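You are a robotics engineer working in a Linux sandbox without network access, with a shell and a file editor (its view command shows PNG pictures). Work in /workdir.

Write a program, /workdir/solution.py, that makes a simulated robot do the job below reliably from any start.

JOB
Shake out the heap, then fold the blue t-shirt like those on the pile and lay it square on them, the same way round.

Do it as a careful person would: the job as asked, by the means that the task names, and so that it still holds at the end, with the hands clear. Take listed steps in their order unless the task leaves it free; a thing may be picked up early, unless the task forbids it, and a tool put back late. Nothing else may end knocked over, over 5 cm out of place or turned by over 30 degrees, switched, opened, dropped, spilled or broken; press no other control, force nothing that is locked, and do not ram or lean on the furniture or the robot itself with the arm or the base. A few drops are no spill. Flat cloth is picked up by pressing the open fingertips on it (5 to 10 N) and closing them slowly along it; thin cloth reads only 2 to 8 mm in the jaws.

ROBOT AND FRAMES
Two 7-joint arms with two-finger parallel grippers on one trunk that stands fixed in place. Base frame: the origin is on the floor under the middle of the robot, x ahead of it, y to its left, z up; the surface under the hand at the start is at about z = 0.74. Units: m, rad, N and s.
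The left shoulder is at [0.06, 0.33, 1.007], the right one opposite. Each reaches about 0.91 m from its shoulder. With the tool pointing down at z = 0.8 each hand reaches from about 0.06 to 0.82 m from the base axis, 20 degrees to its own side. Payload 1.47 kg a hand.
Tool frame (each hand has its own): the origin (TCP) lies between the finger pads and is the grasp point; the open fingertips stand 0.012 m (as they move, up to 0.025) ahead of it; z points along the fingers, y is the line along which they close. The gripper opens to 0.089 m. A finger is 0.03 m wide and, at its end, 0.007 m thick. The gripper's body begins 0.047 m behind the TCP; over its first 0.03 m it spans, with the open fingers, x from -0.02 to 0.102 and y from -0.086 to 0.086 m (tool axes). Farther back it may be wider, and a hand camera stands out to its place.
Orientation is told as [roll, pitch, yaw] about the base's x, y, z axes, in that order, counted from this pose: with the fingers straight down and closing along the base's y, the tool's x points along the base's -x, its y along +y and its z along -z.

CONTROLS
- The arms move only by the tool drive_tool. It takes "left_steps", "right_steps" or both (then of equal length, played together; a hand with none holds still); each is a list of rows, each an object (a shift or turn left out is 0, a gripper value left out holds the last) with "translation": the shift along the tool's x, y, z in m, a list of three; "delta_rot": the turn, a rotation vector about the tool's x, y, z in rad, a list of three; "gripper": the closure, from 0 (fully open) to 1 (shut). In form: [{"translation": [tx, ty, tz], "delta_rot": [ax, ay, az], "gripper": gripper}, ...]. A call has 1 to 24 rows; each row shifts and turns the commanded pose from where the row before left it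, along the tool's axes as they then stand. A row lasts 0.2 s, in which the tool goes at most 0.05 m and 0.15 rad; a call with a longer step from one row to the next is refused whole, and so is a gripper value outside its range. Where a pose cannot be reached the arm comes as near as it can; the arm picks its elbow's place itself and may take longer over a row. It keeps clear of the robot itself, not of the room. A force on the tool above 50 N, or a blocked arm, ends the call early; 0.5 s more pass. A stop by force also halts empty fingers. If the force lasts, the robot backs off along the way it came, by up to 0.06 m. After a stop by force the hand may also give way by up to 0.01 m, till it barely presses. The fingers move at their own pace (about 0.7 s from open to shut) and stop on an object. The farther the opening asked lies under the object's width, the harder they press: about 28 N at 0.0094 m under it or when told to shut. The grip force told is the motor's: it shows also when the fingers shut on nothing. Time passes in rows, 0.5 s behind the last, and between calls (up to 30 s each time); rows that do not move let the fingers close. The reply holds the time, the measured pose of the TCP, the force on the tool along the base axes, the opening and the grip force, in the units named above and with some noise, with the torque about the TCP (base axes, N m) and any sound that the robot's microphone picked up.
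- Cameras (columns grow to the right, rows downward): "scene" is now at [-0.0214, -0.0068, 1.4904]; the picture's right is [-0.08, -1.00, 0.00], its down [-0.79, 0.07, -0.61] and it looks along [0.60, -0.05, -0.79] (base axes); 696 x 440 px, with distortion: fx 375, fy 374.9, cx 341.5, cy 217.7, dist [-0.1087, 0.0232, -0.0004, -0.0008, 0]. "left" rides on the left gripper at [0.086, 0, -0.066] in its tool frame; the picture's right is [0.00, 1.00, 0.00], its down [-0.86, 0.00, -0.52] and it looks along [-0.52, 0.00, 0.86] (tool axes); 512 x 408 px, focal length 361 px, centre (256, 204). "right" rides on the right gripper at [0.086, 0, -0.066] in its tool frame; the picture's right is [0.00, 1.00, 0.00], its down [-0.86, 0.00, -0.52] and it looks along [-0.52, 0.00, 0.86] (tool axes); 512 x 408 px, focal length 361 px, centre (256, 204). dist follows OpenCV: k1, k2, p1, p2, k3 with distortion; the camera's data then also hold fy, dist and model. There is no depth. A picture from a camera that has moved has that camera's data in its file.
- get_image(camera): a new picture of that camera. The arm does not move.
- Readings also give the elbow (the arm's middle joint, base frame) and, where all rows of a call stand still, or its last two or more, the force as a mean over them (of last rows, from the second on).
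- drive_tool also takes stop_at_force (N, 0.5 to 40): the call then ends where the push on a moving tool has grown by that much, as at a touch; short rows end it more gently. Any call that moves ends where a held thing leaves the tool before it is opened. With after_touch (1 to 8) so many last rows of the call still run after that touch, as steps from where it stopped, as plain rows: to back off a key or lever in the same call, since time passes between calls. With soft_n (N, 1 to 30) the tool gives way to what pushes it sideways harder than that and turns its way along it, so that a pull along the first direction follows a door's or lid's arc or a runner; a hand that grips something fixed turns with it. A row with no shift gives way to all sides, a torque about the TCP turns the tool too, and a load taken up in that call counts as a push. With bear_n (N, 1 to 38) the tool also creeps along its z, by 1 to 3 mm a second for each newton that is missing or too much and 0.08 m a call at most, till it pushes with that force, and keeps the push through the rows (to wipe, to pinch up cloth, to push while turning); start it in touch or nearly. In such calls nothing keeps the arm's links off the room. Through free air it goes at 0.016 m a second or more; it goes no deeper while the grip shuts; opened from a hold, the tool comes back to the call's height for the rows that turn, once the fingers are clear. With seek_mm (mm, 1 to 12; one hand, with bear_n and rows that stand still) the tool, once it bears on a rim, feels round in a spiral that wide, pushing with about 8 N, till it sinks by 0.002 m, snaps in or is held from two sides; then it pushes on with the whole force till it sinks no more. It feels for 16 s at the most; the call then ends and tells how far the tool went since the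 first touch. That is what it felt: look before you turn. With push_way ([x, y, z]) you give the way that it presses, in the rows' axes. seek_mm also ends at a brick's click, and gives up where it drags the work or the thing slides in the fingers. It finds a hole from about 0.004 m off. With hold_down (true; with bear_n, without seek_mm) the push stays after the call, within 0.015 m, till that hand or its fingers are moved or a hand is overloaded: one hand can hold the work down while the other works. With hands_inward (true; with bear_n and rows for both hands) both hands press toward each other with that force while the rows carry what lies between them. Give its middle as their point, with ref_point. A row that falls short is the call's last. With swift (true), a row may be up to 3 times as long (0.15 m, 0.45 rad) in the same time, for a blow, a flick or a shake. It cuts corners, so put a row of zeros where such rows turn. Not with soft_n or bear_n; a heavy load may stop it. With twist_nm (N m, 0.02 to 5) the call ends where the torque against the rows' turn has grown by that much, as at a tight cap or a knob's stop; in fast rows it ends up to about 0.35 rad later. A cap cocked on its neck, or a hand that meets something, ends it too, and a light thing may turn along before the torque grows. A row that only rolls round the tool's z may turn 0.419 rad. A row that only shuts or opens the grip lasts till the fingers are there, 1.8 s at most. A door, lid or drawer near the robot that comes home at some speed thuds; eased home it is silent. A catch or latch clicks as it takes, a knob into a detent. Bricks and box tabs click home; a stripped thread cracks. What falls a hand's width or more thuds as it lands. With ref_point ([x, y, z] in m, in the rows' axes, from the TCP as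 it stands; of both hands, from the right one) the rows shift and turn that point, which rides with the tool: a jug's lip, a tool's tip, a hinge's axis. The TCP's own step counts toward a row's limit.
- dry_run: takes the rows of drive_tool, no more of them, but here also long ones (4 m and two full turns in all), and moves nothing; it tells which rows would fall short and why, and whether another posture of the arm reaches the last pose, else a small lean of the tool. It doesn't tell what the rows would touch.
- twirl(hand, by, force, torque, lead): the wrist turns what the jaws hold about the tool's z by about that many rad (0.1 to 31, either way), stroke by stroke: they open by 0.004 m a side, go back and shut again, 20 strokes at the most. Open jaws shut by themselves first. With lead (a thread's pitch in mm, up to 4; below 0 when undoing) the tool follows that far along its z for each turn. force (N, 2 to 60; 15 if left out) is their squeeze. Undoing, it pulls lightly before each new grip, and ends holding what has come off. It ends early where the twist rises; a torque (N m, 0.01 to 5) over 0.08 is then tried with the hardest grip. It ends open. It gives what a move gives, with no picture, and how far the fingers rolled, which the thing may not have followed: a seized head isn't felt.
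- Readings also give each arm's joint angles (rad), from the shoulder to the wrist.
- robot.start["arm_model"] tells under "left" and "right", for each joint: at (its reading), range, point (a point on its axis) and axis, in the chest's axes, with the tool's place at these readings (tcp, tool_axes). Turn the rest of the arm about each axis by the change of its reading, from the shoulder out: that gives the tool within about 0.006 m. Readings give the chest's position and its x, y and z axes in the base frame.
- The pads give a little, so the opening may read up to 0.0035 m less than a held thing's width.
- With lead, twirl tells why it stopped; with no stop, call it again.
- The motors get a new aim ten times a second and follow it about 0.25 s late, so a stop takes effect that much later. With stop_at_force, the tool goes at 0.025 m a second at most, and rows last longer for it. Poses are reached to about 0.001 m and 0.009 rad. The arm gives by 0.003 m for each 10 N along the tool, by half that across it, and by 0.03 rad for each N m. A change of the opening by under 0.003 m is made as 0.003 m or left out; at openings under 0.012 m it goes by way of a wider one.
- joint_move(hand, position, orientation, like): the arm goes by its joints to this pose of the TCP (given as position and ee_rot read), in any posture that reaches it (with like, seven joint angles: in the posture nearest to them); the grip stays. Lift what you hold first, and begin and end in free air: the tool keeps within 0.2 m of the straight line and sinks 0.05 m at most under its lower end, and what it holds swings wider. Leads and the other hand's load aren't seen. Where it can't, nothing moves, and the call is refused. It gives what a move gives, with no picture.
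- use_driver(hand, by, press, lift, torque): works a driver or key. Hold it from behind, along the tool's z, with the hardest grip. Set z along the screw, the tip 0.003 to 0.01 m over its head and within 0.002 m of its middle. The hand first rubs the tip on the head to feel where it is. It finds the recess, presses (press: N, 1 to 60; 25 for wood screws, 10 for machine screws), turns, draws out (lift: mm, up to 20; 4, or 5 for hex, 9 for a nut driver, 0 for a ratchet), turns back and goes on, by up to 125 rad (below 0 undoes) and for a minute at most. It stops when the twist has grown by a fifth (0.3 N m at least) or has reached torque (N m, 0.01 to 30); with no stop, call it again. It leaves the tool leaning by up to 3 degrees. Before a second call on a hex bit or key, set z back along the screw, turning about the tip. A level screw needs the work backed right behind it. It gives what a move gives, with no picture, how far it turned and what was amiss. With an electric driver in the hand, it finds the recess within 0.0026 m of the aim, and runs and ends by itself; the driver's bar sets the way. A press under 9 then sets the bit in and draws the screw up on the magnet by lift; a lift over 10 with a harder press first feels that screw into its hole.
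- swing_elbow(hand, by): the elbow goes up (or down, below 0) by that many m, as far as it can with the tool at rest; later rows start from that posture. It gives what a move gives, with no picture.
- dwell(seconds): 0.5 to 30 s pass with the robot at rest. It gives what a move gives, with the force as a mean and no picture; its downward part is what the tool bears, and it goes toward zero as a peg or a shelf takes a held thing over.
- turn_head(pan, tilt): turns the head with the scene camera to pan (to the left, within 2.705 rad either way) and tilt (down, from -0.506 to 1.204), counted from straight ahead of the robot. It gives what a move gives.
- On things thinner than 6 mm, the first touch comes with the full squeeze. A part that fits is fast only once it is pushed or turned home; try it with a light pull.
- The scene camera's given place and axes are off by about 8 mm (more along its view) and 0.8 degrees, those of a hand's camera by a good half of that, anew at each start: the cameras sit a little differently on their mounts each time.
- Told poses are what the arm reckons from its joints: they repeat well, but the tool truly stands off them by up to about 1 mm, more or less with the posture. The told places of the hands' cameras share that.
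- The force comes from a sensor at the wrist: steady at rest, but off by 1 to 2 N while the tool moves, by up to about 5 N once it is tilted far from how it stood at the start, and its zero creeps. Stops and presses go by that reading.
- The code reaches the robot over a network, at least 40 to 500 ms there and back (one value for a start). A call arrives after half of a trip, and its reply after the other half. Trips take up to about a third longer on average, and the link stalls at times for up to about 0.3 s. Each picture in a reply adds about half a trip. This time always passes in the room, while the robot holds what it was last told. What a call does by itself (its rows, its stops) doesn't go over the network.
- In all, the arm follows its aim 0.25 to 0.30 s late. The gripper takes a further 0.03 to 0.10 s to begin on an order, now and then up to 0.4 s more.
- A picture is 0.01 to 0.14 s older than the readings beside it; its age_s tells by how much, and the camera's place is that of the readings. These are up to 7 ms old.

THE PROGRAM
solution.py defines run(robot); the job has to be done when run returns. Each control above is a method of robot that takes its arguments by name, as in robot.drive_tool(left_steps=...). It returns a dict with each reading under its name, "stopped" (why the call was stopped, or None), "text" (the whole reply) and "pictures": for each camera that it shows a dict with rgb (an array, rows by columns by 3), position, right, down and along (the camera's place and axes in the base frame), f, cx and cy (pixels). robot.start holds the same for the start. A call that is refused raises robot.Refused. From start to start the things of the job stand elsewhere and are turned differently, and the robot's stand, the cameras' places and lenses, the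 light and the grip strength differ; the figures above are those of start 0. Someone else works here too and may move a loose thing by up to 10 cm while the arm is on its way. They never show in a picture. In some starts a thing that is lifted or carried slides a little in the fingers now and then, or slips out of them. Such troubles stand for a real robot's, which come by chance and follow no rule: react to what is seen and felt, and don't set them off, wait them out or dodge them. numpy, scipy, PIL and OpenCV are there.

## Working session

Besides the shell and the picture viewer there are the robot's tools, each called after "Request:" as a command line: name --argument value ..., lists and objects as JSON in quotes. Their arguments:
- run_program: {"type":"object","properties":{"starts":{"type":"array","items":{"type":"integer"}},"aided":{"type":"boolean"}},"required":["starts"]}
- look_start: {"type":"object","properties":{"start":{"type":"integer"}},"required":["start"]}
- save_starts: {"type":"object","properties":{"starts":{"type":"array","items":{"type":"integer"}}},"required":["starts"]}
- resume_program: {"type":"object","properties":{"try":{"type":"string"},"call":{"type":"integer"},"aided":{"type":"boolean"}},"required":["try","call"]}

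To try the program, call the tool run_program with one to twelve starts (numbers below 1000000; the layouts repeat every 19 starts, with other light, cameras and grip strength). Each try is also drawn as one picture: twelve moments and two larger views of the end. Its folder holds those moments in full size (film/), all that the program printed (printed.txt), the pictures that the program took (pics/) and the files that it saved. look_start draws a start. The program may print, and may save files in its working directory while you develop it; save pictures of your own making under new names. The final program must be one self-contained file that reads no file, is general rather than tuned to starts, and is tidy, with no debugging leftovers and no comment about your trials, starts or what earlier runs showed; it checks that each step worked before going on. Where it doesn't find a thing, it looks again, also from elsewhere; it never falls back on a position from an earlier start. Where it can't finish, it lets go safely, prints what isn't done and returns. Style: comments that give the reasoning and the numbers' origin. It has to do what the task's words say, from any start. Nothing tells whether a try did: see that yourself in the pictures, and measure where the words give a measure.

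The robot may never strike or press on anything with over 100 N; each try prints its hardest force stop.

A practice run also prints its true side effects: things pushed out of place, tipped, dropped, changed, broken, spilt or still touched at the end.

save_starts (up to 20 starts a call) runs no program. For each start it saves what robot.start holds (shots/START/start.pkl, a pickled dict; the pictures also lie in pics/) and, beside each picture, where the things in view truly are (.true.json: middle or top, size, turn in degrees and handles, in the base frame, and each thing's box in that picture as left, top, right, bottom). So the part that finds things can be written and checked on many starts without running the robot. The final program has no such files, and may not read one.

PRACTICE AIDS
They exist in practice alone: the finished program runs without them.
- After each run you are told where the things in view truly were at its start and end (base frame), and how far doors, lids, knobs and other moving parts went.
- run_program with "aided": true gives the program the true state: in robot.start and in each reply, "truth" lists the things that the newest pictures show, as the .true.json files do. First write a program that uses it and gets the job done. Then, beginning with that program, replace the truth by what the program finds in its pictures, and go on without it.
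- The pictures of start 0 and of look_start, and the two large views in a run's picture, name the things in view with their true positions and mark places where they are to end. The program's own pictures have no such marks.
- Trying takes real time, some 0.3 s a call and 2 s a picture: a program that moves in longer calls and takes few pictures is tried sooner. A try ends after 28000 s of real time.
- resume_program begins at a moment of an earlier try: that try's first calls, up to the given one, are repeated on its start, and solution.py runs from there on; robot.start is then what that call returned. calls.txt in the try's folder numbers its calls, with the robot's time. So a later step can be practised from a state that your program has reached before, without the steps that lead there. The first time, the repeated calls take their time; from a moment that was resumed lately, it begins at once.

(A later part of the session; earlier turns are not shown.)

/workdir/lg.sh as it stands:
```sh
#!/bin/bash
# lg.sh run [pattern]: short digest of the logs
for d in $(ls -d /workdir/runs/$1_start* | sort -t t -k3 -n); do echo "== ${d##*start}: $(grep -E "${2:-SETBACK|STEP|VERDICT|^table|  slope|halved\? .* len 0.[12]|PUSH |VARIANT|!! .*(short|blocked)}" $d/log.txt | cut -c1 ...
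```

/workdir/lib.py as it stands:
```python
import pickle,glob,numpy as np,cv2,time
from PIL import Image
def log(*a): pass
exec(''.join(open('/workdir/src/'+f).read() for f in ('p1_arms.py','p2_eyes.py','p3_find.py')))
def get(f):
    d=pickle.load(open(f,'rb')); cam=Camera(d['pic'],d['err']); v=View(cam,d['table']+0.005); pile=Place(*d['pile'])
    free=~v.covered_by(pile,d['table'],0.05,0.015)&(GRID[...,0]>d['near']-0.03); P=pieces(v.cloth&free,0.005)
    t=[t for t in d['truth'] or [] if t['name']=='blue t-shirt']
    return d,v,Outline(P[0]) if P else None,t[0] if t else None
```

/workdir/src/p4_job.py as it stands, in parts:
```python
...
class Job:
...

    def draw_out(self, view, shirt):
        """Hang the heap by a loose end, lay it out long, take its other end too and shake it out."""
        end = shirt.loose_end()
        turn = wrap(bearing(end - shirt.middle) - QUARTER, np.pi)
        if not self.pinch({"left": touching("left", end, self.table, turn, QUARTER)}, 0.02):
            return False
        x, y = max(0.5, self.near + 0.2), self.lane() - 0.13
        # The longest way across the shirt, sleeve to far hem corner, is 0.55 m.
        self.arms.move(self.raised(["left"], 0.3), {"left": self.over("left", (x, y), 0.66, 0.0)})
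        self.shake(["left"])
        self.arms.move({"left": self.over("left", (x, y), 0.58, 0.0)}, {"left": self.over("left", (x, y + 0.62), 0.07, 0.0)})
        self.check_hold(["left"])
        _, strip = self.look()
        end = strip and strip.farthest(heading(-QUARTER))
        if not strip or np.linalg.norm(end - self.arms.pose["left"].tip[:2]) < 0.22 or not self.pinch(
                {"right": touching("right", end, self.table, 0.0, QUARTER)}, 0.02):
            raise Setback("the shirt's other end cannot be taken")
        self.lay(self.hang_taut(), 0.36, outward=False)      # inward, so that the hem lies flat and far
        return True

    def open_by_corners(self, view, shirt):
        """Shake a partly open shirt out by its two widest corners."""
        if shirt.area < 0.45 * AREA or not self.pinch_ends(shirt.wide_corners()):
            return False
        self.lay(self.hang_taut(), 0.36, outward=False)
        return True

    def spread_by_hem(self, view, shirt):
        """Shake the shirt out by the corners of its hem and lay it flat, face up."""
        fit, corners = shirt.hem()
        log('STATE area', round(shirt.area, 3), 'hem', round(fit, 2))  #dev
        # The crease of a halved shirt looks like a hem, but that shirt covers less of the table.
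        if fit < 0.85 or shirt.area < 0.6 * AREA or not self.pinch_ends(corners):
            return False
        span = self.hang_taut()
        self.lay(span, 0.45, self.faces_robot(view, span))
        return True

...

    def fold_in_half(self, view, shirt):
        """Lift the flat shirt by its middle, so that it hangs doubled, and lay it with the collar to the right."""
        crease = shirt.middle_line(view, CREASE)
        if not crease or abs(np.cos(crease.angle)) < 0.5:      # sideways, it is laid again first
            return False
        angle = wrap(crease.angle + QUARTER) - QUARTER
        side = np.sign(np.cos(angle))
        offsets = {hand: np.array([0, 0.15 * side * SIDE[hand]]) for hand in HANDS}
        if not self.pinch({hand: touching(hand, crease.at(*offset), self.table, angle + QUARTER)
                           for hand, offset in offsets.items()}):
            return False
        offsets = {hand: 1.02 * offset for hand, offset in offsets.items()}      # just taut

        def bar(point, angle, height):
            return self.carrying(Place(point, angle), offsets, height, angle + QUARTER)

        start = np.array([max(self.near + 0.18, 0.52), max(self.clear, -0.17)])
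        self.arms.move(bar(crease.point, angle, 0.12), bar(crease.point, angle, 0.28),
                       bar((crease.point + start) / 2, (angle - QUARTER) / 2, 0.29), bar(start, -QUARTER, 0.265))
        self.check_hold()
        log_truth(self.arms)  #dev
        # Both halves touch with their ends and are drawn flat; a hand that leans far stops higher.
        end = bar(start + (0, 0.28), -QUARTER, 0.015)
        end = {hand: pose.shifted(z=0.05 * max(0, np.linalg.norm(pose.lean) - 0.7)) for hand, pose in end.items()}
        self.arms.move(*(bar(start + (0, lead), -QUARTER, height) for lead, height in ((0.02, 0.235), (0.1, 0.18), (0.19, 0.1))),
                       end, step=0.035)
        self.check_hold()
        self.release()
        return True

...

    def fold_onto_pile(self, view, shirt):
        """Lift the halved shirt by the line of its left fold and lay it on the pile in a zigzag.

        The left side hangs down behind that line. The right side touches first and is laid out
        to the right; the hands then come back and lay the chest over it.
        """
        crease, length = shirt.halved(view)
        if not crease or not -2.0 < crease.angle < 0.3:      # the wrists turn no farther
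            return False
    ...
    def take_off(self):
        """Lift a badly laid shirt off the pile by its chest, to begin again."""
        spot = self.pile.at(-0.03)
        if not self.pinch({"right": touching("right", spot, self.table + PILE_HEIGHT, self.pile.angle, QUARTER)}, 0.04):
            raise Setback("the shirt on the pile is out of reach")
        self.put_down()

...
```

Request:
run_program --starts '[133,152,134,136,137,139,143,144,146,148,150,151]' --aided true

```text
start 133: the program ran to its end; ended at 561 s after 250 calls; force stops 0; side effects: none; picture: runs/035_start133/film.png
truly, at the start (base frame, m): blue t-shirt middle [0.54, -0.007, 0.775], its own corners (two of the hem, then the upper outer ends) [[0.538, -0.072, 0.741], [0.515, -0.007, 0.741], [0.593, 0.087, 0.741], [0.585, -0.001, 0.741]], the middle of its top edge [0.567, -0.002, 0.816], 17% lying open; folded blue t-shirt middle [0.559, -0.37, 0.78], turned -113.0 degrees; folded blue t-shirt middle [0.57, -0.367, 0.759], turned -115.0 degrees; shirt board middle [0.566, -0.37, 0.744], turned -114.0 degrees
truly, at the end (base frame, m): blue t-shirt middle [0.545, -0.364, 0.801], its own corners (two of the hem, then the upper outer ends) [[0.667, -0.365, 0.792], [0.617, -0.42, 0.792], [0.572, -0.35, 0.791], [0.572, -0.377, 0.801]], the middle of its top edge [0.668, -0.413, 0.797], 30% lying open; folded blue t-shirt middle [0.56, -0.37, 0.78], turned -113.0 degrees; folded blue t-shirt middle [0.57, -0.367, 0.759], turned -115.0 degrees; shirt board middle [0.566, -0.37, 0.744], turned -114.0 degrees
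Done: the shirt lies folded on the pile.

start 152: the program ran to its end; ended at 578 s after 229 calls; force stops 0; side effects: none; picture: runs/035_start152/film.png
truly, at the start (base frame, m): blue t-shirt middle [0.54, -0.007, 0.775], its own corners (two of the hem, then the upper outer ends) [[0.538, -0.072, 0.741], [0.515, -0.007, 0.741], [0.593, 0.087, 0.741], [0.585, -0.001, 0.741]], the middle of its top edge [0.567, -0.002, 0.816], 17% lying open; folded blue t-shirt middle [0.559, -0.37, 0.78], turned -113.0 degrees; folded blue t-shirt middle [0.57, -0.367, 0.759], turned -115.0 degrees; shirt board middle [0.566, -0.37, 0.744], turned -114.0 degrees
truly, at the end (base frame, m): blue t-shirt middle [0.546, -0.362, 0.802], its own corners (two of the hem, then the upper outer ends) [[0.68, -0.372, 0.793], [0.647, -0.426, 0.792], [0.554, -0.319, 0.791], [0.562, -0.378, 0.802]], the middle of its top edge [0.64, -0.426, 0.806], 30% lying open; folded blue t-shirt middle [0.56, -0.37, 0.78], turned -113.0 degrees; folded blue t-shirt middle [0.57, -0.367, 0.759], turned -115.0 degrees; shirt board middle [0.566, -0.37, 0.744], turned -114.0 degrees
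Done: the shirt lies folded on the pile.

start 134: the program ran to its end; ended at 547 s after 243 calls; force stops 1, the hardest at 50 N; side effects: none; picture: runs/035_start134/film.png
truly, at the start (base frame, m): blue t-shirt middle [0.546, 0.014, 0.775], its own corners (two of the hem, then the upper outer ends) [[0.593, -0.032, 0.741], [0.529, -0.004, 0.741], [0.512, 0.116, 0.741], [0.572, 0.051, 0.741]], the middle of its top edge [0.56, 0.037, 0.816], 17% lying open; folded blue t-shirt middle [0.45, -0.347, 0.78], turned -102.0 degrees; folded blue t-shirt middle [0.46, -0.35, 0.759], turned -104.0 degrees; shirt board middle [0.456, -0.346, 0.744], turned -103.0 degrees
truly, at the end (base frame, m): blue t-shirt middle [0.45, -0.346, 0.801], its own corners (two of the hem, then the upper outer ends) [[0.578, -0.338, 0.787], [0.562, -0.389, 0.791], [0.479, -0.297, 0.791], [0.464, -0.356, 0.807]], the middle of its top edge [0.562, -0.375, 0.8], 28% lying open; folded blue t-shirt middle [0.45, -0.347, 0.78], turned -102.0 degrees; folded blue t-shirt middle [0.46, -0.35, 0.759], turned -104.0 degrees; shirt board middle [0.456, -0.346, 0.744], turned -103.0 degrees
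Done: the shirt lies folded on the pile.

start 136: the program ran to its end; ended at 717 s after 275 calls; force stops 0; side effects: none; picture: runs/035_start136/film.png
truly, at the start (base frame, m): blue t-shirt middle [0.608, 0.019, 0.775], its own corners (two of the hem, then the upper outer ends) [[0.624, -0.045, 0.741], [0.584, 0.013, 0.741], [0.633, 0.124, 0.741], [0.65, 0.037, 0.741]], the middle of its top edge [0.632, 0.031, 0.816], 17% lying open; folded blue t-shirt middle [0.548, -0.29, 0.78], turned -99.0 degrees; folded blue t-shirt middle [0.558, -0.294, 0.759], turned -102.0 degrees; shirt board middle [0.554, -0.288, 0.744], turned -101.0 degrees
truly, at the end (base frame, m): blue t-shirt middle [0.539, -0.29, 0.802], its own corners (two of the hem, then the upper outer ends) [[0.673, -0.269, 0.794], [0.643, -0.35, 0.792], [0.56, -0.241, 0.791], [0.556, -0.307, 0.796]], the middle of its top edge [0.651, -0.317, 0.797], 29% lying open; folded blue t-shirt middle [0.548, -0.29, 0.78], turned -99.0 degrees
Done: the shirt lies folded on the pile.

start 137: the program ran to its end; ended at 635 s after 238 calls; force stops 0; side effects: none; picture: runs/035_start137/film.png
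truly, at the start (base frame, m): blue t-shirt middle [0.413, -0.01, 0.775], its own corners (two of the hem, then the upper outer ends) [[0.43, -0.073, 0.741], [0.39, -0.016, 0.741], [0.437, 0.096, 0.741], [0.455, 0.009, 0.741]], the middle of its top edge [0.437, 0.003, 0.816], 17% lying open; folded blue t-shirt middle [0.431, -0.336, 0.78], turned -97.0 degrees; folded blue t-shirt middle [0.44, -0.339, 0.759], turned -99.0 degrees; shirt board middle [0.436, -0.334, 0.744], turned -98.0 degrees
truly, at the end (base frame, m): blue t-shirt middle [0.42, -0.331, 0.802], its own corners (two of the hem, then the upper outer ends) [[0.567, -0.295, 0.794], [0.53, -0.37, 0.792], [0.434, -0.283, 0.791], [0.429, -0.335, 0.796]], the middle of its top edge [0.527, -0.353, 0.799], 30% lying open; folded blue t-shirt middle [0.431, -0.336, 0.78], turned -97.0 degrees; folded blue t-shirt middle [0.44, -0.339, 0.759], turned -99.0 degrees; shirt board middle [0.437, -0.334, 0.744], turned -98.0 degrees
Done: the shirt lies folded on the pile.

start 139: the program ran to its end; ended at 661 s after 260 calls; force stops 0; side effects: none; picture: runs/035_start139/film.png
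truly, at the start (base frame, m): blue t-shirt middle [0.549, -0.273, 0.775], its own corners (two of the hem, then the upper outer ends) [[0.574, -0.334, 0.741], [0.526, -0.283, 0.741], [0.558, -0.166, 0.741], [0.587, -0.249, 0.741]], the middle of its top edge [0.571, -0.257, 0.816], 17% lying open; folded blue t-shirt middle [0.437, -0.57, 0.78], turned -94.0 degrees; folded blue t-shirt middle [0.446, -0.571, 0.759], turned -97.0 degrees; shirt board middle [0.443, -0.568, 0.744], turned -96.0 degrees
truly, at the end (base frame, m): blue t-shirt middle [0.427, -0.567, 0.803], its own corners (two of the hem, then the upper outer ends) [[0.55, -0.521, 0.792], [0.533, -0.592, 0.792], [0.447, -0.529, 0.792], [0.444, -0.58, 0.799]], the middle of its top edge [0.552, -0.575, 0.8], 27% lying open; folded blue t-shirt middle [0.438, -0.569, 0.78], turned -93.0 degrees; folded blue t-shirt middle [0.447, -0.568, 0.759], turned -96.0 degrees; shirt board middle [0.444, -0.566, 0.744], turned -94.0 degrees
Done: the shirt lies folded on the pile.

start 143: the program ran to its end; ended at 659 s after 280 calls; force stops 0; side effects: none; picture: runs/035_start143/film.png
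truly, at the start (base frame, m): blue t-shirt middle [0.553, -0.048, 0.775], its own corners (two of the hem, then the upper outer ends) [[0.559, -0.113, 0.741], [0.528, -0.05, 0.741], [0.593, 0.052, 0.741], [0.597, -0.036, 0.741]], the middle of its top edge [0.579, -0.038, 0.816], 17% lying open; folded blue t-shirt middle [0.503, -0.324, 0.78], turned -91.0 degrees; folded blue t-shirt middle [0.512, -0.321, 0.759], turned -93.0 degrees; shirt board middle [0.509, -0.322, 0.744], turned -92.0 degrees
truly, at the end (base frame, m): blue t-shirt middle [0.492, -0.323, 0.801], its own corners (two of the hem, then the upper outer ends) [[0.604, -0.295, 0.792], [0.589, -0.344, 0.792], [0.513, -0.286, 0.791], [0.511, -0.319, 0.801]], the middle of its top edge [0.622, -0.327, 0.793], 29% lying open; folded blue t-shirt middle [0.503, -0.324, 0.78], turned -91.0 degrees; folded blue t-shirt middle [0.512, -0.321, 0.759], turned -93.0 degrees; shirt board middle [0.509, -0.322, 0.744], turned -92.0 degrees
Done: the shirt lies folded on the pile.

start 144: the program ran to its end; ended at 2274 s after 832 calls; force stops 0; side effects: none; picture: runs/035_start144/film.png
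truly, at the start (base frame, m): blue t-shirt middle [0.535, -0.099, 0.775], its own corners (two of the hem, then the upper outer ends) [[0.557, -0.16, 0.741], [0.512, -0.107, 0.741], [0.55, 0.008, 0.741], [0.575, -0.077, 0.741]], the middle of its top edge [0.558, -0.084, 0.816], 17% lying open; folded blue t-shirt middle [0.469, -0.439, 0.78], turned -72.0 degrees; folded blue t-shirt middle [0.478, -0.426, 0.759], turned -74.0 degrees; shirt board middle [0.474, -0.435, 0.744], turned -73.0 degrees
truly, at the end (base frame, m): blue t-shirt middle [0.7, 0.001, 0.749], its own corners (two of the hem, then the upper outer ends) [[0.525, 0.206, 0.746], [0.794, 0.238, 0.746], [0.764, -0.032, 0.76], [0.49, -0.137, 0.743]], the middle of its top edge [0.759, -0.094, 0.778], 68% lying open; folded blue t-shirt middle [0.471, -0.44, 0.78], turned -70.0 degrees; folded blue t-shirt middle [0.48, -0.428, 0.759], turned -73.0 degrees; shirt board middle [0.475, -0.436, 0.744], turned -72.0 degrees
Not done: the shirt is not folded on the pile.

start 146: the program ran to its end; ended at 798 s after 306 calls; force stops 1, the hardest at 50 N; side effects: none; picture: runs/035_start146/film.png
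truly, at the start (base frame, m): blue t-shirt middle [0.586, -0.084, 0.775], its own corners (two of the hem, then the upper outer ends) [[0.614, -0.143, 0.741], [0.564, -0.094, 0.741], [0.59, 0.024, 0.741], [0.623, -0.058, 0.741]], the middle of its top edge [0.607, -0.066, 0.816], 17% lying open; folded blue t-shirt middle [0.493, -0.367, 0.78], turned -95.0 degrees; folded blue t-shirt middle [0.502, -0.368, 0.759], turned -97.0 degrees; shirt board middle [0.499, -0.365, 0.744], turned -96.0 degrees
truly, at the end (base frame, m): blue t-shirt middle [0.482, -0.36, 0.803], its own corners (two of the hem, then the upper outer ends) [[0.619, -0.335, 0.791], [0.588, -0.389, 0.792], [0.486, -0.315, 0.791], [0.508, -0.355, 0.8]], the middle of its top edge [0.598, -0.377, 0.799], 28% lying open; folded blue t-shirt middle [0.496, -0.362, 0.78], turned -96.0 degrees; folded blue t-shirt middle [0.505, -0.365, 0.759], turned -99.0 degrees; shirt board middle [0.502, -0.36, 0.744], turned -98.0 degrees
Done: the shirt lies folded on the pile.

start 148: the program ran to its end; ended at 776 s after 338 calls; force stops 0; side effects: none; picture: runs/035_start148/film.png
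truly, at the start (base frame, m): blue t-shirt middle [0.572, -0.01, 0.775], its own corners (two of the hem, then the upper outer ends) [[0.598, -0.069, 0.741], [0.549, -0.02, 0.741], [0.577, 0.098, 0.741], [0.609, 0.016, 0.741]], the middle of its top edge [0.593, 0.007, 0.816], 17% lying open; folded blue t-shirt middle [0.474, -0.378, 0.78], turned -67.0 degrees; folded blue t-shirt middle [0.482, -0.368, 0.759], turned -70.0 degrees; shirt board middle [0.478, -0.373, 0.744], turned -68.0 degrees
truly, at the end (base frame, m): blue t-shirt middle [0.469, -0.382, 0.803], its own corners (two of the hem, then the upper outer ends) [[0.562, -0.297, 0.792], [0.557, -0.351, 0.792], [0.45, -0.331, 0.791], [0.513, -0.381, 0.807]], the middle of its top edge [0.591, -0.348, 0.802], 28% lying open; folded blue t-shirt middle [0.476, -0.378, 0.78], turned -65.0 degrees; folded blue t-shirt middle [0.484, -0.37, 0.759], turned -68.0 degrees; shirt board middle [0.48, -0.374, 0.744], turned -67.0 degrees
Done: the shirt lies folded on the pile.

start 150: the program ran to its end; ended at 843 s after 324 calls; force stops 0; side effects: none; picture: runs/035_start150/film.png
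truly, at the start (base frame, m): blue t-shirt middle [0.639, 0.185, 0.775], its own corners (two of the hem, then the upper outer ends) [[0.653, 0.121, 0.741], [0.615, 0.179, 0.741], [0.666, 0.289, 0.741], [0.681, 0.202, 0.741]], the middle of its top edge [0.663, 0.197, 0.816], 17% lying open; folded blue t-shirt middle [0.579, -0.185, 0.78], turned -75.0 degrees; folded blue t-shirt middle [0.589, -0.172, 0.759], turned -78.0 degrees; shirt board middle [0.584, -0.181, 0.744], turned -77.0 degrees
truly, at the end (base frame, m): blue t-shirt middle [0.572, -0.19, 0.802], its own corners (two of the hem, then the upper outer ends) [[0.659, -0.114, 0.792], [0.683, -0.195, 0.792], [0.578, -0.133, 0.791], [0.606, -0.174, 0.796]], the middle of its top edge [0.697, -0.173, 0.793], 27% lying open
Done: the shirt lies folded on the pile.

start 151: the program ran to its end; ended at 594 s after 251 calls; force stops 0; side effects: none; picture: runs/035_start151/film.png
truly, at the start (base frame, m): blue t-shirt middle [0.522, -0.042, 0.775], its own corners (two of the hem, then the upper outer ends) [[0.52, -0.107, 0.741], [0.497, -0.042, 0.741], [0.575, 0.052, 0.741], [0.567, -0.036, 0.741]], the middle of its top edge [0.549, -0.037, 0.816], 17% lying open; folded blue t-shirt middle [0.517, -0.34, 0.78], turned -95.0 degrees; folded blue t-shirt middle [0.526, -0.341, 0.759], turned -97.0 degrees; shirt board middle [0.522, -0.338, 0.744], turned -96.0 degrees
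truly, at the end (base frame, m): blue t-shirt middle [0.499, -0.336, 0.802], its own corners (two of the hem, then the upper outer ends) [[0.625, -0.322, 0.792], [0.622, -0.381, 0.792], [0.502, -0.278, 0.792], [0.537, -0.317, 0.792]], the middle of its top edge [0.611, -0.369, 0.8], 29% lying open; folded blue t-shirt middle [0.517, -0.34, 0.78], turned -95.0 degrees; folded blue t-shirt middle [0.526, -0.341, 0.759], turned -97.0 degrees; shirt board middle [0.522, -0.338, 0.744], turned -96.0 degrees
Done: the shirt lies folded on the pile.
```

```bash
cd /workdir; ./lg.sh 035 'SETBACK|STEP|VERDICT|slid|!! .*(short|blocked)' | sed 's/STEP //g; s/the shirt on the pile //g; s/fold_onto_pile/P/g; s/fold_in_half/H/g; s/spread_by_hem/S/g; s/open_by_corners/O/g; s/draw_out/D/g'; for d in runs/035*; do grep "flaw:" $d/log.txt | sed "s/.*text/${d##*start}/"; done; python3 fin.py 035
```

```text
== 133: D|S|H|P|VERDICT None|fetch|fetch|SETBACK the left hand has no cloth|D|S|H|P|VERDICT is pleated|
== 134: D|S|H|P|VERDICT None|SETBACK the left hand has no cloth|SETBACK the left hand has no cloth|D|SETBACK stopped in row 1 (left hand): the force on the tool passed its limit at 50 N (the readings are from after the stop); the c|O|S|H|P|VERDICT None|
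== 136: D|S|H|P|VERDICT None|fetch|fetch|!! stopped in row 1 (left hand): the arm was blocked; the commanded pose is now the measured one []|SETBACK stopped in row 1 (left hand): the arm was blocked; the commanded pose is now the measured one|D|SETBACK stopped in row 2 (left hand): the held thing left the tool; the commanded pose is now the measured one|D|S|H|P|VERDICT None|
== 137: D|S|H|P|VERDICT None|SETBACK the left hand has no cloth|D|O|S|H|P|SETBACK stopped in row 2 (right hand): the held thing left the tool; the commanded pose is now the measured one|VERDICT None|
== 139: D|S|H|slid 0.185 seen True True pushed 0.184|P|P|VERDICT None|SETBACK the left hand has no cloth|SETBACK the left hand has no cloth|SETBACK the left hand has no cloth|fetch|D|S|H|P|VERDICT None|slid -0.184 seen True False pushed 0.0|
== 143: D|S|H|P|VERDICT None|SETBACK the left hand has no cloth|SETBACK the left hand has no cloth|SETBACK the left hand has no cloth|fetch|D|O|S|S|H|P|VERDICT None|
== 144: D|S|H|slid 0.105 seen True True pushed 0.1|P|P|VERDICT None|SETBACK the left hand has no cloth|D|D|O|O|O|S|S|S|D|D|D|D|D|D|D|D|D|D|D|O|D|O|O|D|D|D|O|O|S|O|D|O|S|slid -0.1 seen True True pushed -0.002|
== 146: D|S|H|P|VERDICT None|SETBACK the left hand has no cloth|SETBACK the left hand has no cloth|SETBACK the left hand has no cloth|fetch|D|O|D|SETBACK stopped in row 1 (right hand): the force on the tool passed its limit at 50 N (the readings are from after the stop); the |O|S|H|P|VERDICT None|
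== 148: D|S|H|slid 0.055 seen True True pushed 0.054|P|P|VERDICT None|SETBACK the left hand has no cloth|SETBACK the left hand has no cloth|SETBACK the left hand has no cloth|fetch|SETBACK the left hand has no cloth|SETBACK the shirt's other end cannot be taken|D|D|O|S|H|P|VERDICT None|slid -0.054 seen True True pushed -0.005|
== 150: D|S|H|P|VERDICT None|SETBACK the left hand has no cloth|SETBACK the left hand has no cloth|SETBACK the left hand has no cloth|fetch|SETBACK the shirt's other end cannot be taken|SETBACK the left hand has no cloth|D|O|S|O|H|P|VERDICT None|
== 151: D|S|H|P|VERDICT None|SETBACK the left hand has no cloth|SETBACK the left hand has no cloth|SETBACK the left hand has no cloth|fetch|D|S|H|P|VERDICT None|
== 152: D|S|H|P|VERDICT None|D|O|O|S|H|P|VERDICT is pleated|
133 [ 0.018 -0.008] -1.7 LRNF most [-3.  2. -9. 13.] out [ 1.  3.  2. 10.] size [-1.  4.] pleats 0
133 [ 0.012 -0.008] -1.6 LRNF most [ 5.  8.  3. 10.] out [7. 1. 7. 8.] size [12. 13.] pleats 188
134 [ 0.01  -0.007] 1.3 LRNF most [-2. -6.  0.  5.] out [ 3.  2.  3. 11.] size [-8.  6.] pleats 0
134 [ 0.012 -0.01 ] 1.4 LRNF most [ 5. -9. -7.  5.] out [3. 1. 2. 8.] size [-3. -2.] pleats 0
136 [ 0.014 -0.012] -0.4 LRNF most [ 3. -3.  0. 16.] out [ 2.  2.  7. 11.] size [-1. 16.] pleats 0
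136 [ 0.007 -0.004] -1.3 LRNF most [10. -2.  1.  8.] out [3. 3. 6. 3.] size [8. 9.] pleats 0
137 [ 0.011 -0.001] -0.6 LRNF most [ 5. -6.  0. 12.] out [ 3.  2.  4. 12.] size [-0. 12.] pleats 0
137 [-0.006 -0.014] -0.2 LRNF most [ 6. -1.  4.  8.] out [4. 3. 3. 7.] size [ 6. 12.] pleats 0
139 [ 0.013 -0.008] -3.1 LRNF most [-0. 11. -6. 11.] out [ 3.  9.  3. 11.] size [11.  5.] pleats 75
139 [ 0.008 -0.01 ] -2.2 LRNF most [-11.   4.   1.   9.] out [ 2.  4.  2. 14.] size [-7.  9.] pleats 0
143 [ 0.006 -0.018] 0.4 LRNF most [-4.  4.  7.  9.] out [ 1.  2.  4. 13.] size [ 0. 16.] pleats 0
143 [ 0.006 -0.012] -4.3 LRNF most [10.  8. 12.  8.] out [ 6.  3.  7. 12.] size [18. 20.] pleats 0
144 [ 0.017 -0.012] -1.3 LRNF most [  1.   2. -10.  18.] out [ 4.  6.  2. 14.] size [3. 8.] pleats 0
146 [ 0.008 -0.003] -1.6 LRNF most [ 0. -4.  3.  3.] out [ 3.  6.  4. 11.] size [-4.  6.] pleats 0
146 [-0.003  0.001] -0.7 LRNF most [-5. -4.  6. -3.] out [3. 3. 5. 5.] size [-9.  3.] pleats 6
148 [ 0.011 -0.005] 0.2 LRNF most [ 3. -3. -0. 10.] out [ 7.  5.  4. 13.] size [ 0. 10.] pleats 0
148 [ 0.004 -0.013] -2.6 LRNF most [ 1. -3.  7.  7.] out [ 2.  2.  5. 11.] size [-2. 13.] pleats 0
150 [ 0.018 -0.012] 0.5 LRNF most [ 4. -4.  3. 16.] out [ 4.  2.  3. 14.] size [ 0. 19.] pleats 6
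150 [ 0.015 -0.01 ] 0.0 LRNF most [-0. -3.  3. 11.] out [ 2.  2.  4. 11.] size [-3. 14.] pleats 12
151 [ 0.014 -0.   ] -1.1 LRNF most [  9. -13.   6.  12.] out [ 3.  2.  8. 13.] size [-4. 18.] pleats 0
151 [-0.004 -0.008] -4.5 LRNF most [ 7. -4.  6.  0.] out [7. 5. 4. 3.] size [3. 6.] pleats 6
152 [0.008 0.005] -2.0 LRNF most [5. 3. 6. 6.] out [ 2.  5.  8. 12.] size [ 7. 12.] pleats 0
152 [-0.004 -0.005] -7.1 LRNF most [13.  0.  3. -2.] out [5. 7. 3. 2.] size [13.  2.] pleats 219
```

View /workdir/pics/s.png

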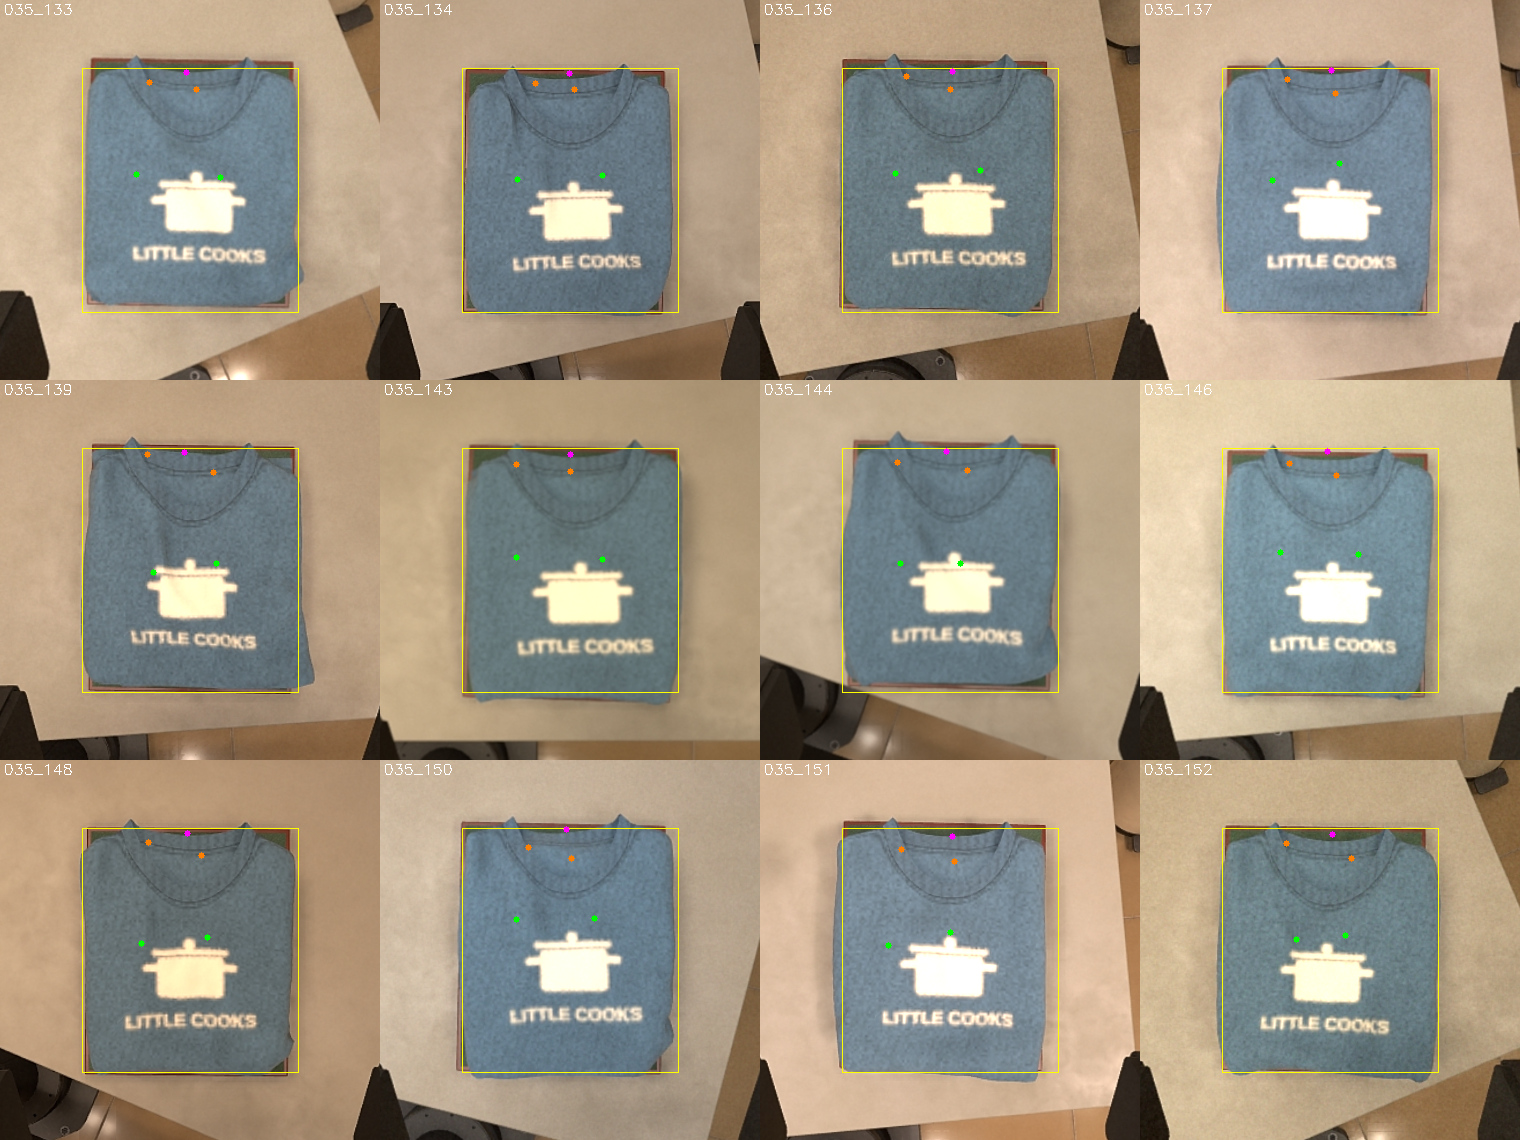

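```bash
cd /workdir; cat b.sh; wc -l src/*.py; cat src/p1_arms.py src/p2_eyes.py
```

```text
#!/bin/bash
# b.sh [extra...] : join the parts and the dev hooks into solution.py
cd /workdir/src; cat p1_arms.py p2_eyes.py p3_find.py p4_job.py dev.py states.py "$@" > ../solution.py; python3 -m py_compile ../solution.py
   57 src/dev.py
  195 src/p1_arms.py
   71 src/p2_eyes.py
  243 src/p3_find.py
  501 src/p4_job.py
    1 src/states.py
    1 src/v.py
   53 src/x1.py
 1122 total
"""Shake out a heaped t-shirt, fold it like those on the pile and lay it square on them."""
from collections import namedtuple
from contextlib import suppress
from itertools import combinations

import cv2
import numpy as np
from scipy import ndimage
from scipy.optimize import least_squares
from scipy.spatial.transform import Rotation

HANDS = ("left", "right")
SIDE = {"left": 1, "right": -1}
SHOULDER = {hand: np.array([0.06, 0.33 * side, 1.007]) for hand, side in SIDE.items()}
QUARTER = np.pi / 2


class Setback(Exception):
    """A step did not come out as it should; the job goes on from a new look."""


def heading(angle):
    return np.array([np.cos(angle), np.sin(angle)])


def bearing(vector):
    return np.arctan2(vector[1], vector[0])


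def unit(vector):
    return vector / max(np.linalg.norm(vector), 1e-9)


def wrap(angle, period=2 * np.pi):
    return (angle + period / 2) % period - period / 2


# ------------------------------------------------------------------------------- arms

TIP = 0.025          # the shut fingertips stand this far ahead of the TCP
JAWS = 0.089         # widest opening
# From the arm model: the wrist's centre lies 0.247 m behind the TCP and 0.076 m off its
# axis, and comes at most 0.649 m from the shoulder. Poses are planned well short of that.
EASY_STRETCH, FULL_STRETCH = 0.62, 0.642
ROLL = 2.8           # the last joint turns 3.05 rad either way
DOWN = np.diag([1.0, -1.0, -1.0])         # fingers down, closing along y, camera on the far side
READ_ZERO = np.diag([-1.0, 1.0, -1.0])    # the pose from which the robot counts its angles


class Pose(namedtuple("Pose", "tip turn lean grip", defaults=((0.0, 0.0), None))):
    """Place of the fingertips, turn about the vertical, and the way and angle they lean."""

    @property
    def axes(self):
        tilt = Rotation.from_rotvec([self.lean[1], -self.lean[0], 0])
        return (tilt * Rotation.from_euler("z", self.turn)).as_matrix() @ DOWN

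    @property
    def tcp(self):
        return self.tip - TIP * self.axes[:, 2]

    def shifted(self, x=0.0, y=0.0, z=0.0):
        return self._replace(tip=self.tip + np.array([x, y, z]))

    def drawn_back(self, way):
        return self._replace(tip=self.tip - way * self.axes[:, 2])

    def opened(self, width):
        return self._replace(grip=1 - width / JAWS)

    def toward(self, goal, share):
        mixed = (a + share * np.subtract(b, a) for a, b in zip(self[:3], goal[:3]))
        return Pose(*mixed, goal.grip)


def azimuth(hand, point):
    return bearing(point[:2] - SHOULDER[hand][:2])


def stretch(hand, pose):
    """How far from the shoulder the wrist must be for this pose."""
    along = pose.axes[:, 2]
    arm = pose.tip - (TIP + 0.247) * along - SHOULDER[hand]
    return np.hypot(arm @ along, np.linalg.norm(np.cross(arm, along)) - 0.076)


def reaching(hand, xy, z, turn=None, way=None, least=0.0):
    """A pose with the fingertips there, leaning no more than it must, by default away from the shoulder."""
    tip = np.array([xy[0], xy[1], z])
    away = azimuth(hand, tip)
    poses = []
    for tilt in np.arange(least, 1.5, 0.04):
        poses.append(Pose(tip, away if turn is None else turn, tilt * heading(away if way is None else way)))
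        if stretch(hand, poses[-1]) < EASY_STRETCH:
            return poses[-1]
    return min(poses, key=lambda pose: stretch(hand, pose))


def touching(hand, xy, z, turn, freedom=0.0, lean=0.0):
    """A pose with both fingertips on the level z, as near to this turn and lean as the reach allows.

    It may lean only about the line of closing, and little to the side of the hand's camera.
    Gives None if there is no such pose.
    """
    options = [(abs(change) + 0.4 * abs(tilt - lean), turn + change, tilt)
               for change in np.linspace(-freedom, freedom, 1 + 2 * int(freedom / 0.15))
               for tilt in np.arange(-5, 16) * 0.08]
    for _, own_turn, tilt in sorted(options):
        # A leaning finger touches with the rounded corner of its end, 0.0115 m off its middle.
        tip = np.array([xy[0], xy[1], z + 0.0115 * np.sin(abs(tilt))])
        pose = Pose(tip, own_turn, tilt * heading(own_turn))
        if stretch(hand, pose) < EASY_STRETCH and abs(own_turn - azimuth(hand, tip)) < ROLL:
            return pose
    return None


class Arms:
    """Moves the hands through poses; drive_tool's rows count from the last commanded pose."""

    def __init__(self, robot):
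        self.robot = robot
        self.reading = dict(robot.start)
        self.pose = {hand: self.measured(hand) for hand in HANDS}

    def call(self, control, **arguments):
        try:
            reply = getattr(self.robot, control)(**arguments)
        except self.robot.Refused as refusal:
            raise Setback(f"{control} was refused: {refusal}") from refusal
        self.reading.update(reply)
        return reply

    def measured(self, hand):
        axes = Rotation.from_euler("xyz", self.reading[hand + "_ee_rot"]).as_matrix() @ READ_ZERO
        tip = np.array(self.reading[hand + "_position"]) + TIP * axes[:, 2]
        lean = np.arccos(np.clip(-axes[2, 2], -1, 1)) * unit(axes[:2, 2])
        turn = bearing((Pose(tip, 0.0, lean).axes @ DOWN).T @ axes[:, 0])
        # The last joint tells by which way round the hand has come to this turn.
        rough = azimuth(hand, tip) + SIDE[hand] * self.reading[hand + "_joint angles"][6]
        return Pose(tip, rough + wrap(turn - rough), lean)

    def push(self, hand):
        return self.reading[hand + "_contact_force"][2]

    def width(self, hand):
        return self.reading[hand + "_grip_width"]

    def move(self, *stations, step=0.048, **options):
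        """Go through stations, each a dict of hand: pose. Tells whether a touch ended the way."""
        paths = {hand: [self.pose[hand]] for hand in stations[0]}
        swing = 0.42 if options.get("swift") else 0.14
        for station in stations:
            count = 1
            for hand, goal in station.items():
                start = paths[hand][-1]
                angle = abs(goal.turn - start.turn) + np.linalg.norm(np.subtract(goal.lean, start.lean))
                way = np.linalg.norm(goal.tip - start.tip) + TIP * angle
                count = max(count, int(np.ceil(way / step)), int(np.ceil(angle / swing)))
            for hand, goal in station.items():
                start = paths[hand][-1]
                paths[hand] += [start.toward(goal, (k + 1) / count) for k in range(count)]
        for first in range(0, len(next(iter(paths.values()))) - 1, 24):
            parts = {hand: path[first:first + 25] for hand, path in paths.items()}
            rows = {hand + "_steps": list(map(self.row, part, part[1:])) for hand, part in parts.items()}
            reply = self.call("drive_tool", **rows, **options)
            actual = {hand: self.measured(hand) for hand in parts}
            miss = max(np.linalg.norm(actual[hand].tip - parts[hand][-1].tip) for hand in parts)
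            log_move(self, parts, actual, reply)  #dev
            if reply["stopped"] or miss > 0.015:
                self.pose.update(actual)
                if "stop_at_force" in options and "as much as was asked" in reply["text"]:
                    return True
                raise Setback(reply["stopped"] or "a hand fell short of its goal")
            self.pose.update({hand: part[-1]._replace(grip=None) for hand, part in parts.items()})
        return False

    @staticmethod
    def row(start, goal):
        row = {"translation": (start.axes.T @ (goal.tcp - start.tcp)).tolist(),
               "delta_rot": Rotation.from_matrix(start.axes.T @ goal.axes).as_rotvec().tolist()}
        if goal.grip is not None:
            row["gripper"] = float(goal.grip)
        return row

    def park(self, hands=HANDS):
        """Take the hands out of the head camera's view and back to the plain elbow-up posture."""
        goals = {hand: Pose(np.array([0.46, 0.58 * SIDE[hand], 1.08]), 0.56 * SIDE[hand]).opened(JAWS)
                 for hand in hands}
        for hand, goal in goals.items():
            angles = Rotation.from_matrix(goal.axes @ READ_ZERO).as_euler("xyz")
            self.call("joint_move", hand=hand, position=goal.tcp.tolist(), orientation=angles.tolist(),
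                      like=[-0.56, -0.1, 0, 1.8, 0, 1.45, 0])
            self.pose[hand] = self.measured(hand)
            log('   park', hand, self.reading['clock'], self.reading[hand + '_joint angles'])  #dev


# ------------------------------------------------------------------------------- seeing

CELL = 0.0025                          # a cell of the top view, about one pixel on the table
ORIGIN = np.array([0.12, -0.95])       # the top view covers all that the hands can reach
GRID = ORIGIN + CELL * np.stack(np.mgrid[:420, :780], axis=-1)


class Camera:
    """A picture with its camera; the mount's error is a shift and a turn in the camera's axes."""

    def __init__(self, picture, error=np.zeros(6)):
        self.picture = picture
        axes = np.array([picture["right"], picture["down"], picture["along"]], float).T
        self.place = np.array(picture["position"]) + axes @ error[:3]
        self.axes = axes @ Rotation.from_rotvec(error[3:]).as_matrix()

    def project(self, points):
        picture = self.picture
        x, y, z = np.moveaxis((points - self.place) @ self.axes, -1, 0)
        x, y = x / z, y / z
        k1, k2, p1, p2, k3 = picture.get("dist", np.zeros(5))
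        r2 = x * x + y * y
        scale = 1 + r2 * (k1 + r2 * (k2 + r2 * k3))
        u = x * scale + 2 * p1 * x * y + p2 * (r2 + 2 * x * x)
        v = y * scale + 2 * p2 * x * y + p1 * (r2 + 2 * y * y)
        return np.stack([picture["f"] * u + picture["cx"],
                         picture.get("fy", picture["f"]) * v + picture["cy"]], axis=-1)

    def sample(self, points):
        pixels = self.project(points).astype(np.float32)
        return cv2.remap(self.picture["rgb"].astype(np.float32), pixels, None, cv2.INTER_LINEAR)

    def top_view(self, z):
        """The picture as it would look from above if all of it lay at the height z."""
        return self.sample(np.dstack([GRID, np.full(GRID.shape[:2], z)]))

    def find_fingertips(self, pose):
        """The pixel where the shut black fingertips show, sought 20 px around where they should."""
        zoom, half, search = 4, 22, 20
        centre = np.round(self.project(pose.tip))

        def outline(length):
            box = np.array([[x, y, z] for x in (-0.015, 0.015) for y in (-0.0075, 0.0075) for z in (-length, 0)])
            pixels = (self.project(pose.tip + box @ pose.axes.T) - centre + half + 0.5) * zoom - 0.5
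            canvas = np.zeros(((2 * half + 1) * zoom,) * 2, np.uint8)
            return cv2.fillConvexPoly(canvas, cv2.convexHull(np.round(pixels).astype(np.int32)), 1) > 0

        inside = outline(0.015)
        around = (ndimage.distance_transform_edt(~inside) < 2.5 * zoom) & ~outline(0.06)
        kernel = (around / around.sum() - inside / inside.sum()).astype(np.float32)
        light = self.picture["rgb"].max(axis=2).astype(np.float32)
        patch = cv2.getRectSubPix(light, (2 * (half + search) + 1,) * 2, tuple(centre))
        patch = cv2.resize(patch, None, fx=zoom, fy=zoom, interpolation=cv2.INTER_CUBIC)
        # Capped, so that the bright print or table counts no more than blue cloth.
        patch = np.minimum(patch, np.float32(np.median(patch)))
        score = cv2.GaussianBlur(cv2.matchTemplate(patch, kernel, cv2.TM_CCORR), (0, 0), zoom / 2)
        return self.project(pose.tip) + np.array(cv2.minMaxLoc(score)[3]) / zoom - search


def mount_error(sightings):
    """The camera's error that explains (picture, point, pixel) sightings best, and the misses in px."""
    spread = np.array([0.008] * 3 + [np.radians(0.8)] * 3)      # as the robot's data sheet gives it

    def misses(error):
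        return np.array([Camera(picture, error).project(point) - pixel for picture, point, pixel in sightings])

    fit = least_squares(lambda scaled: np.r_[misses(scaled * spread).ravel() / 0.5, scaled / 2],
                        np.zeros(6), loss="soft_l1")
    return fit.x * spread, np.linalg.norm(misses(fit.x * spread), axis=1)
```

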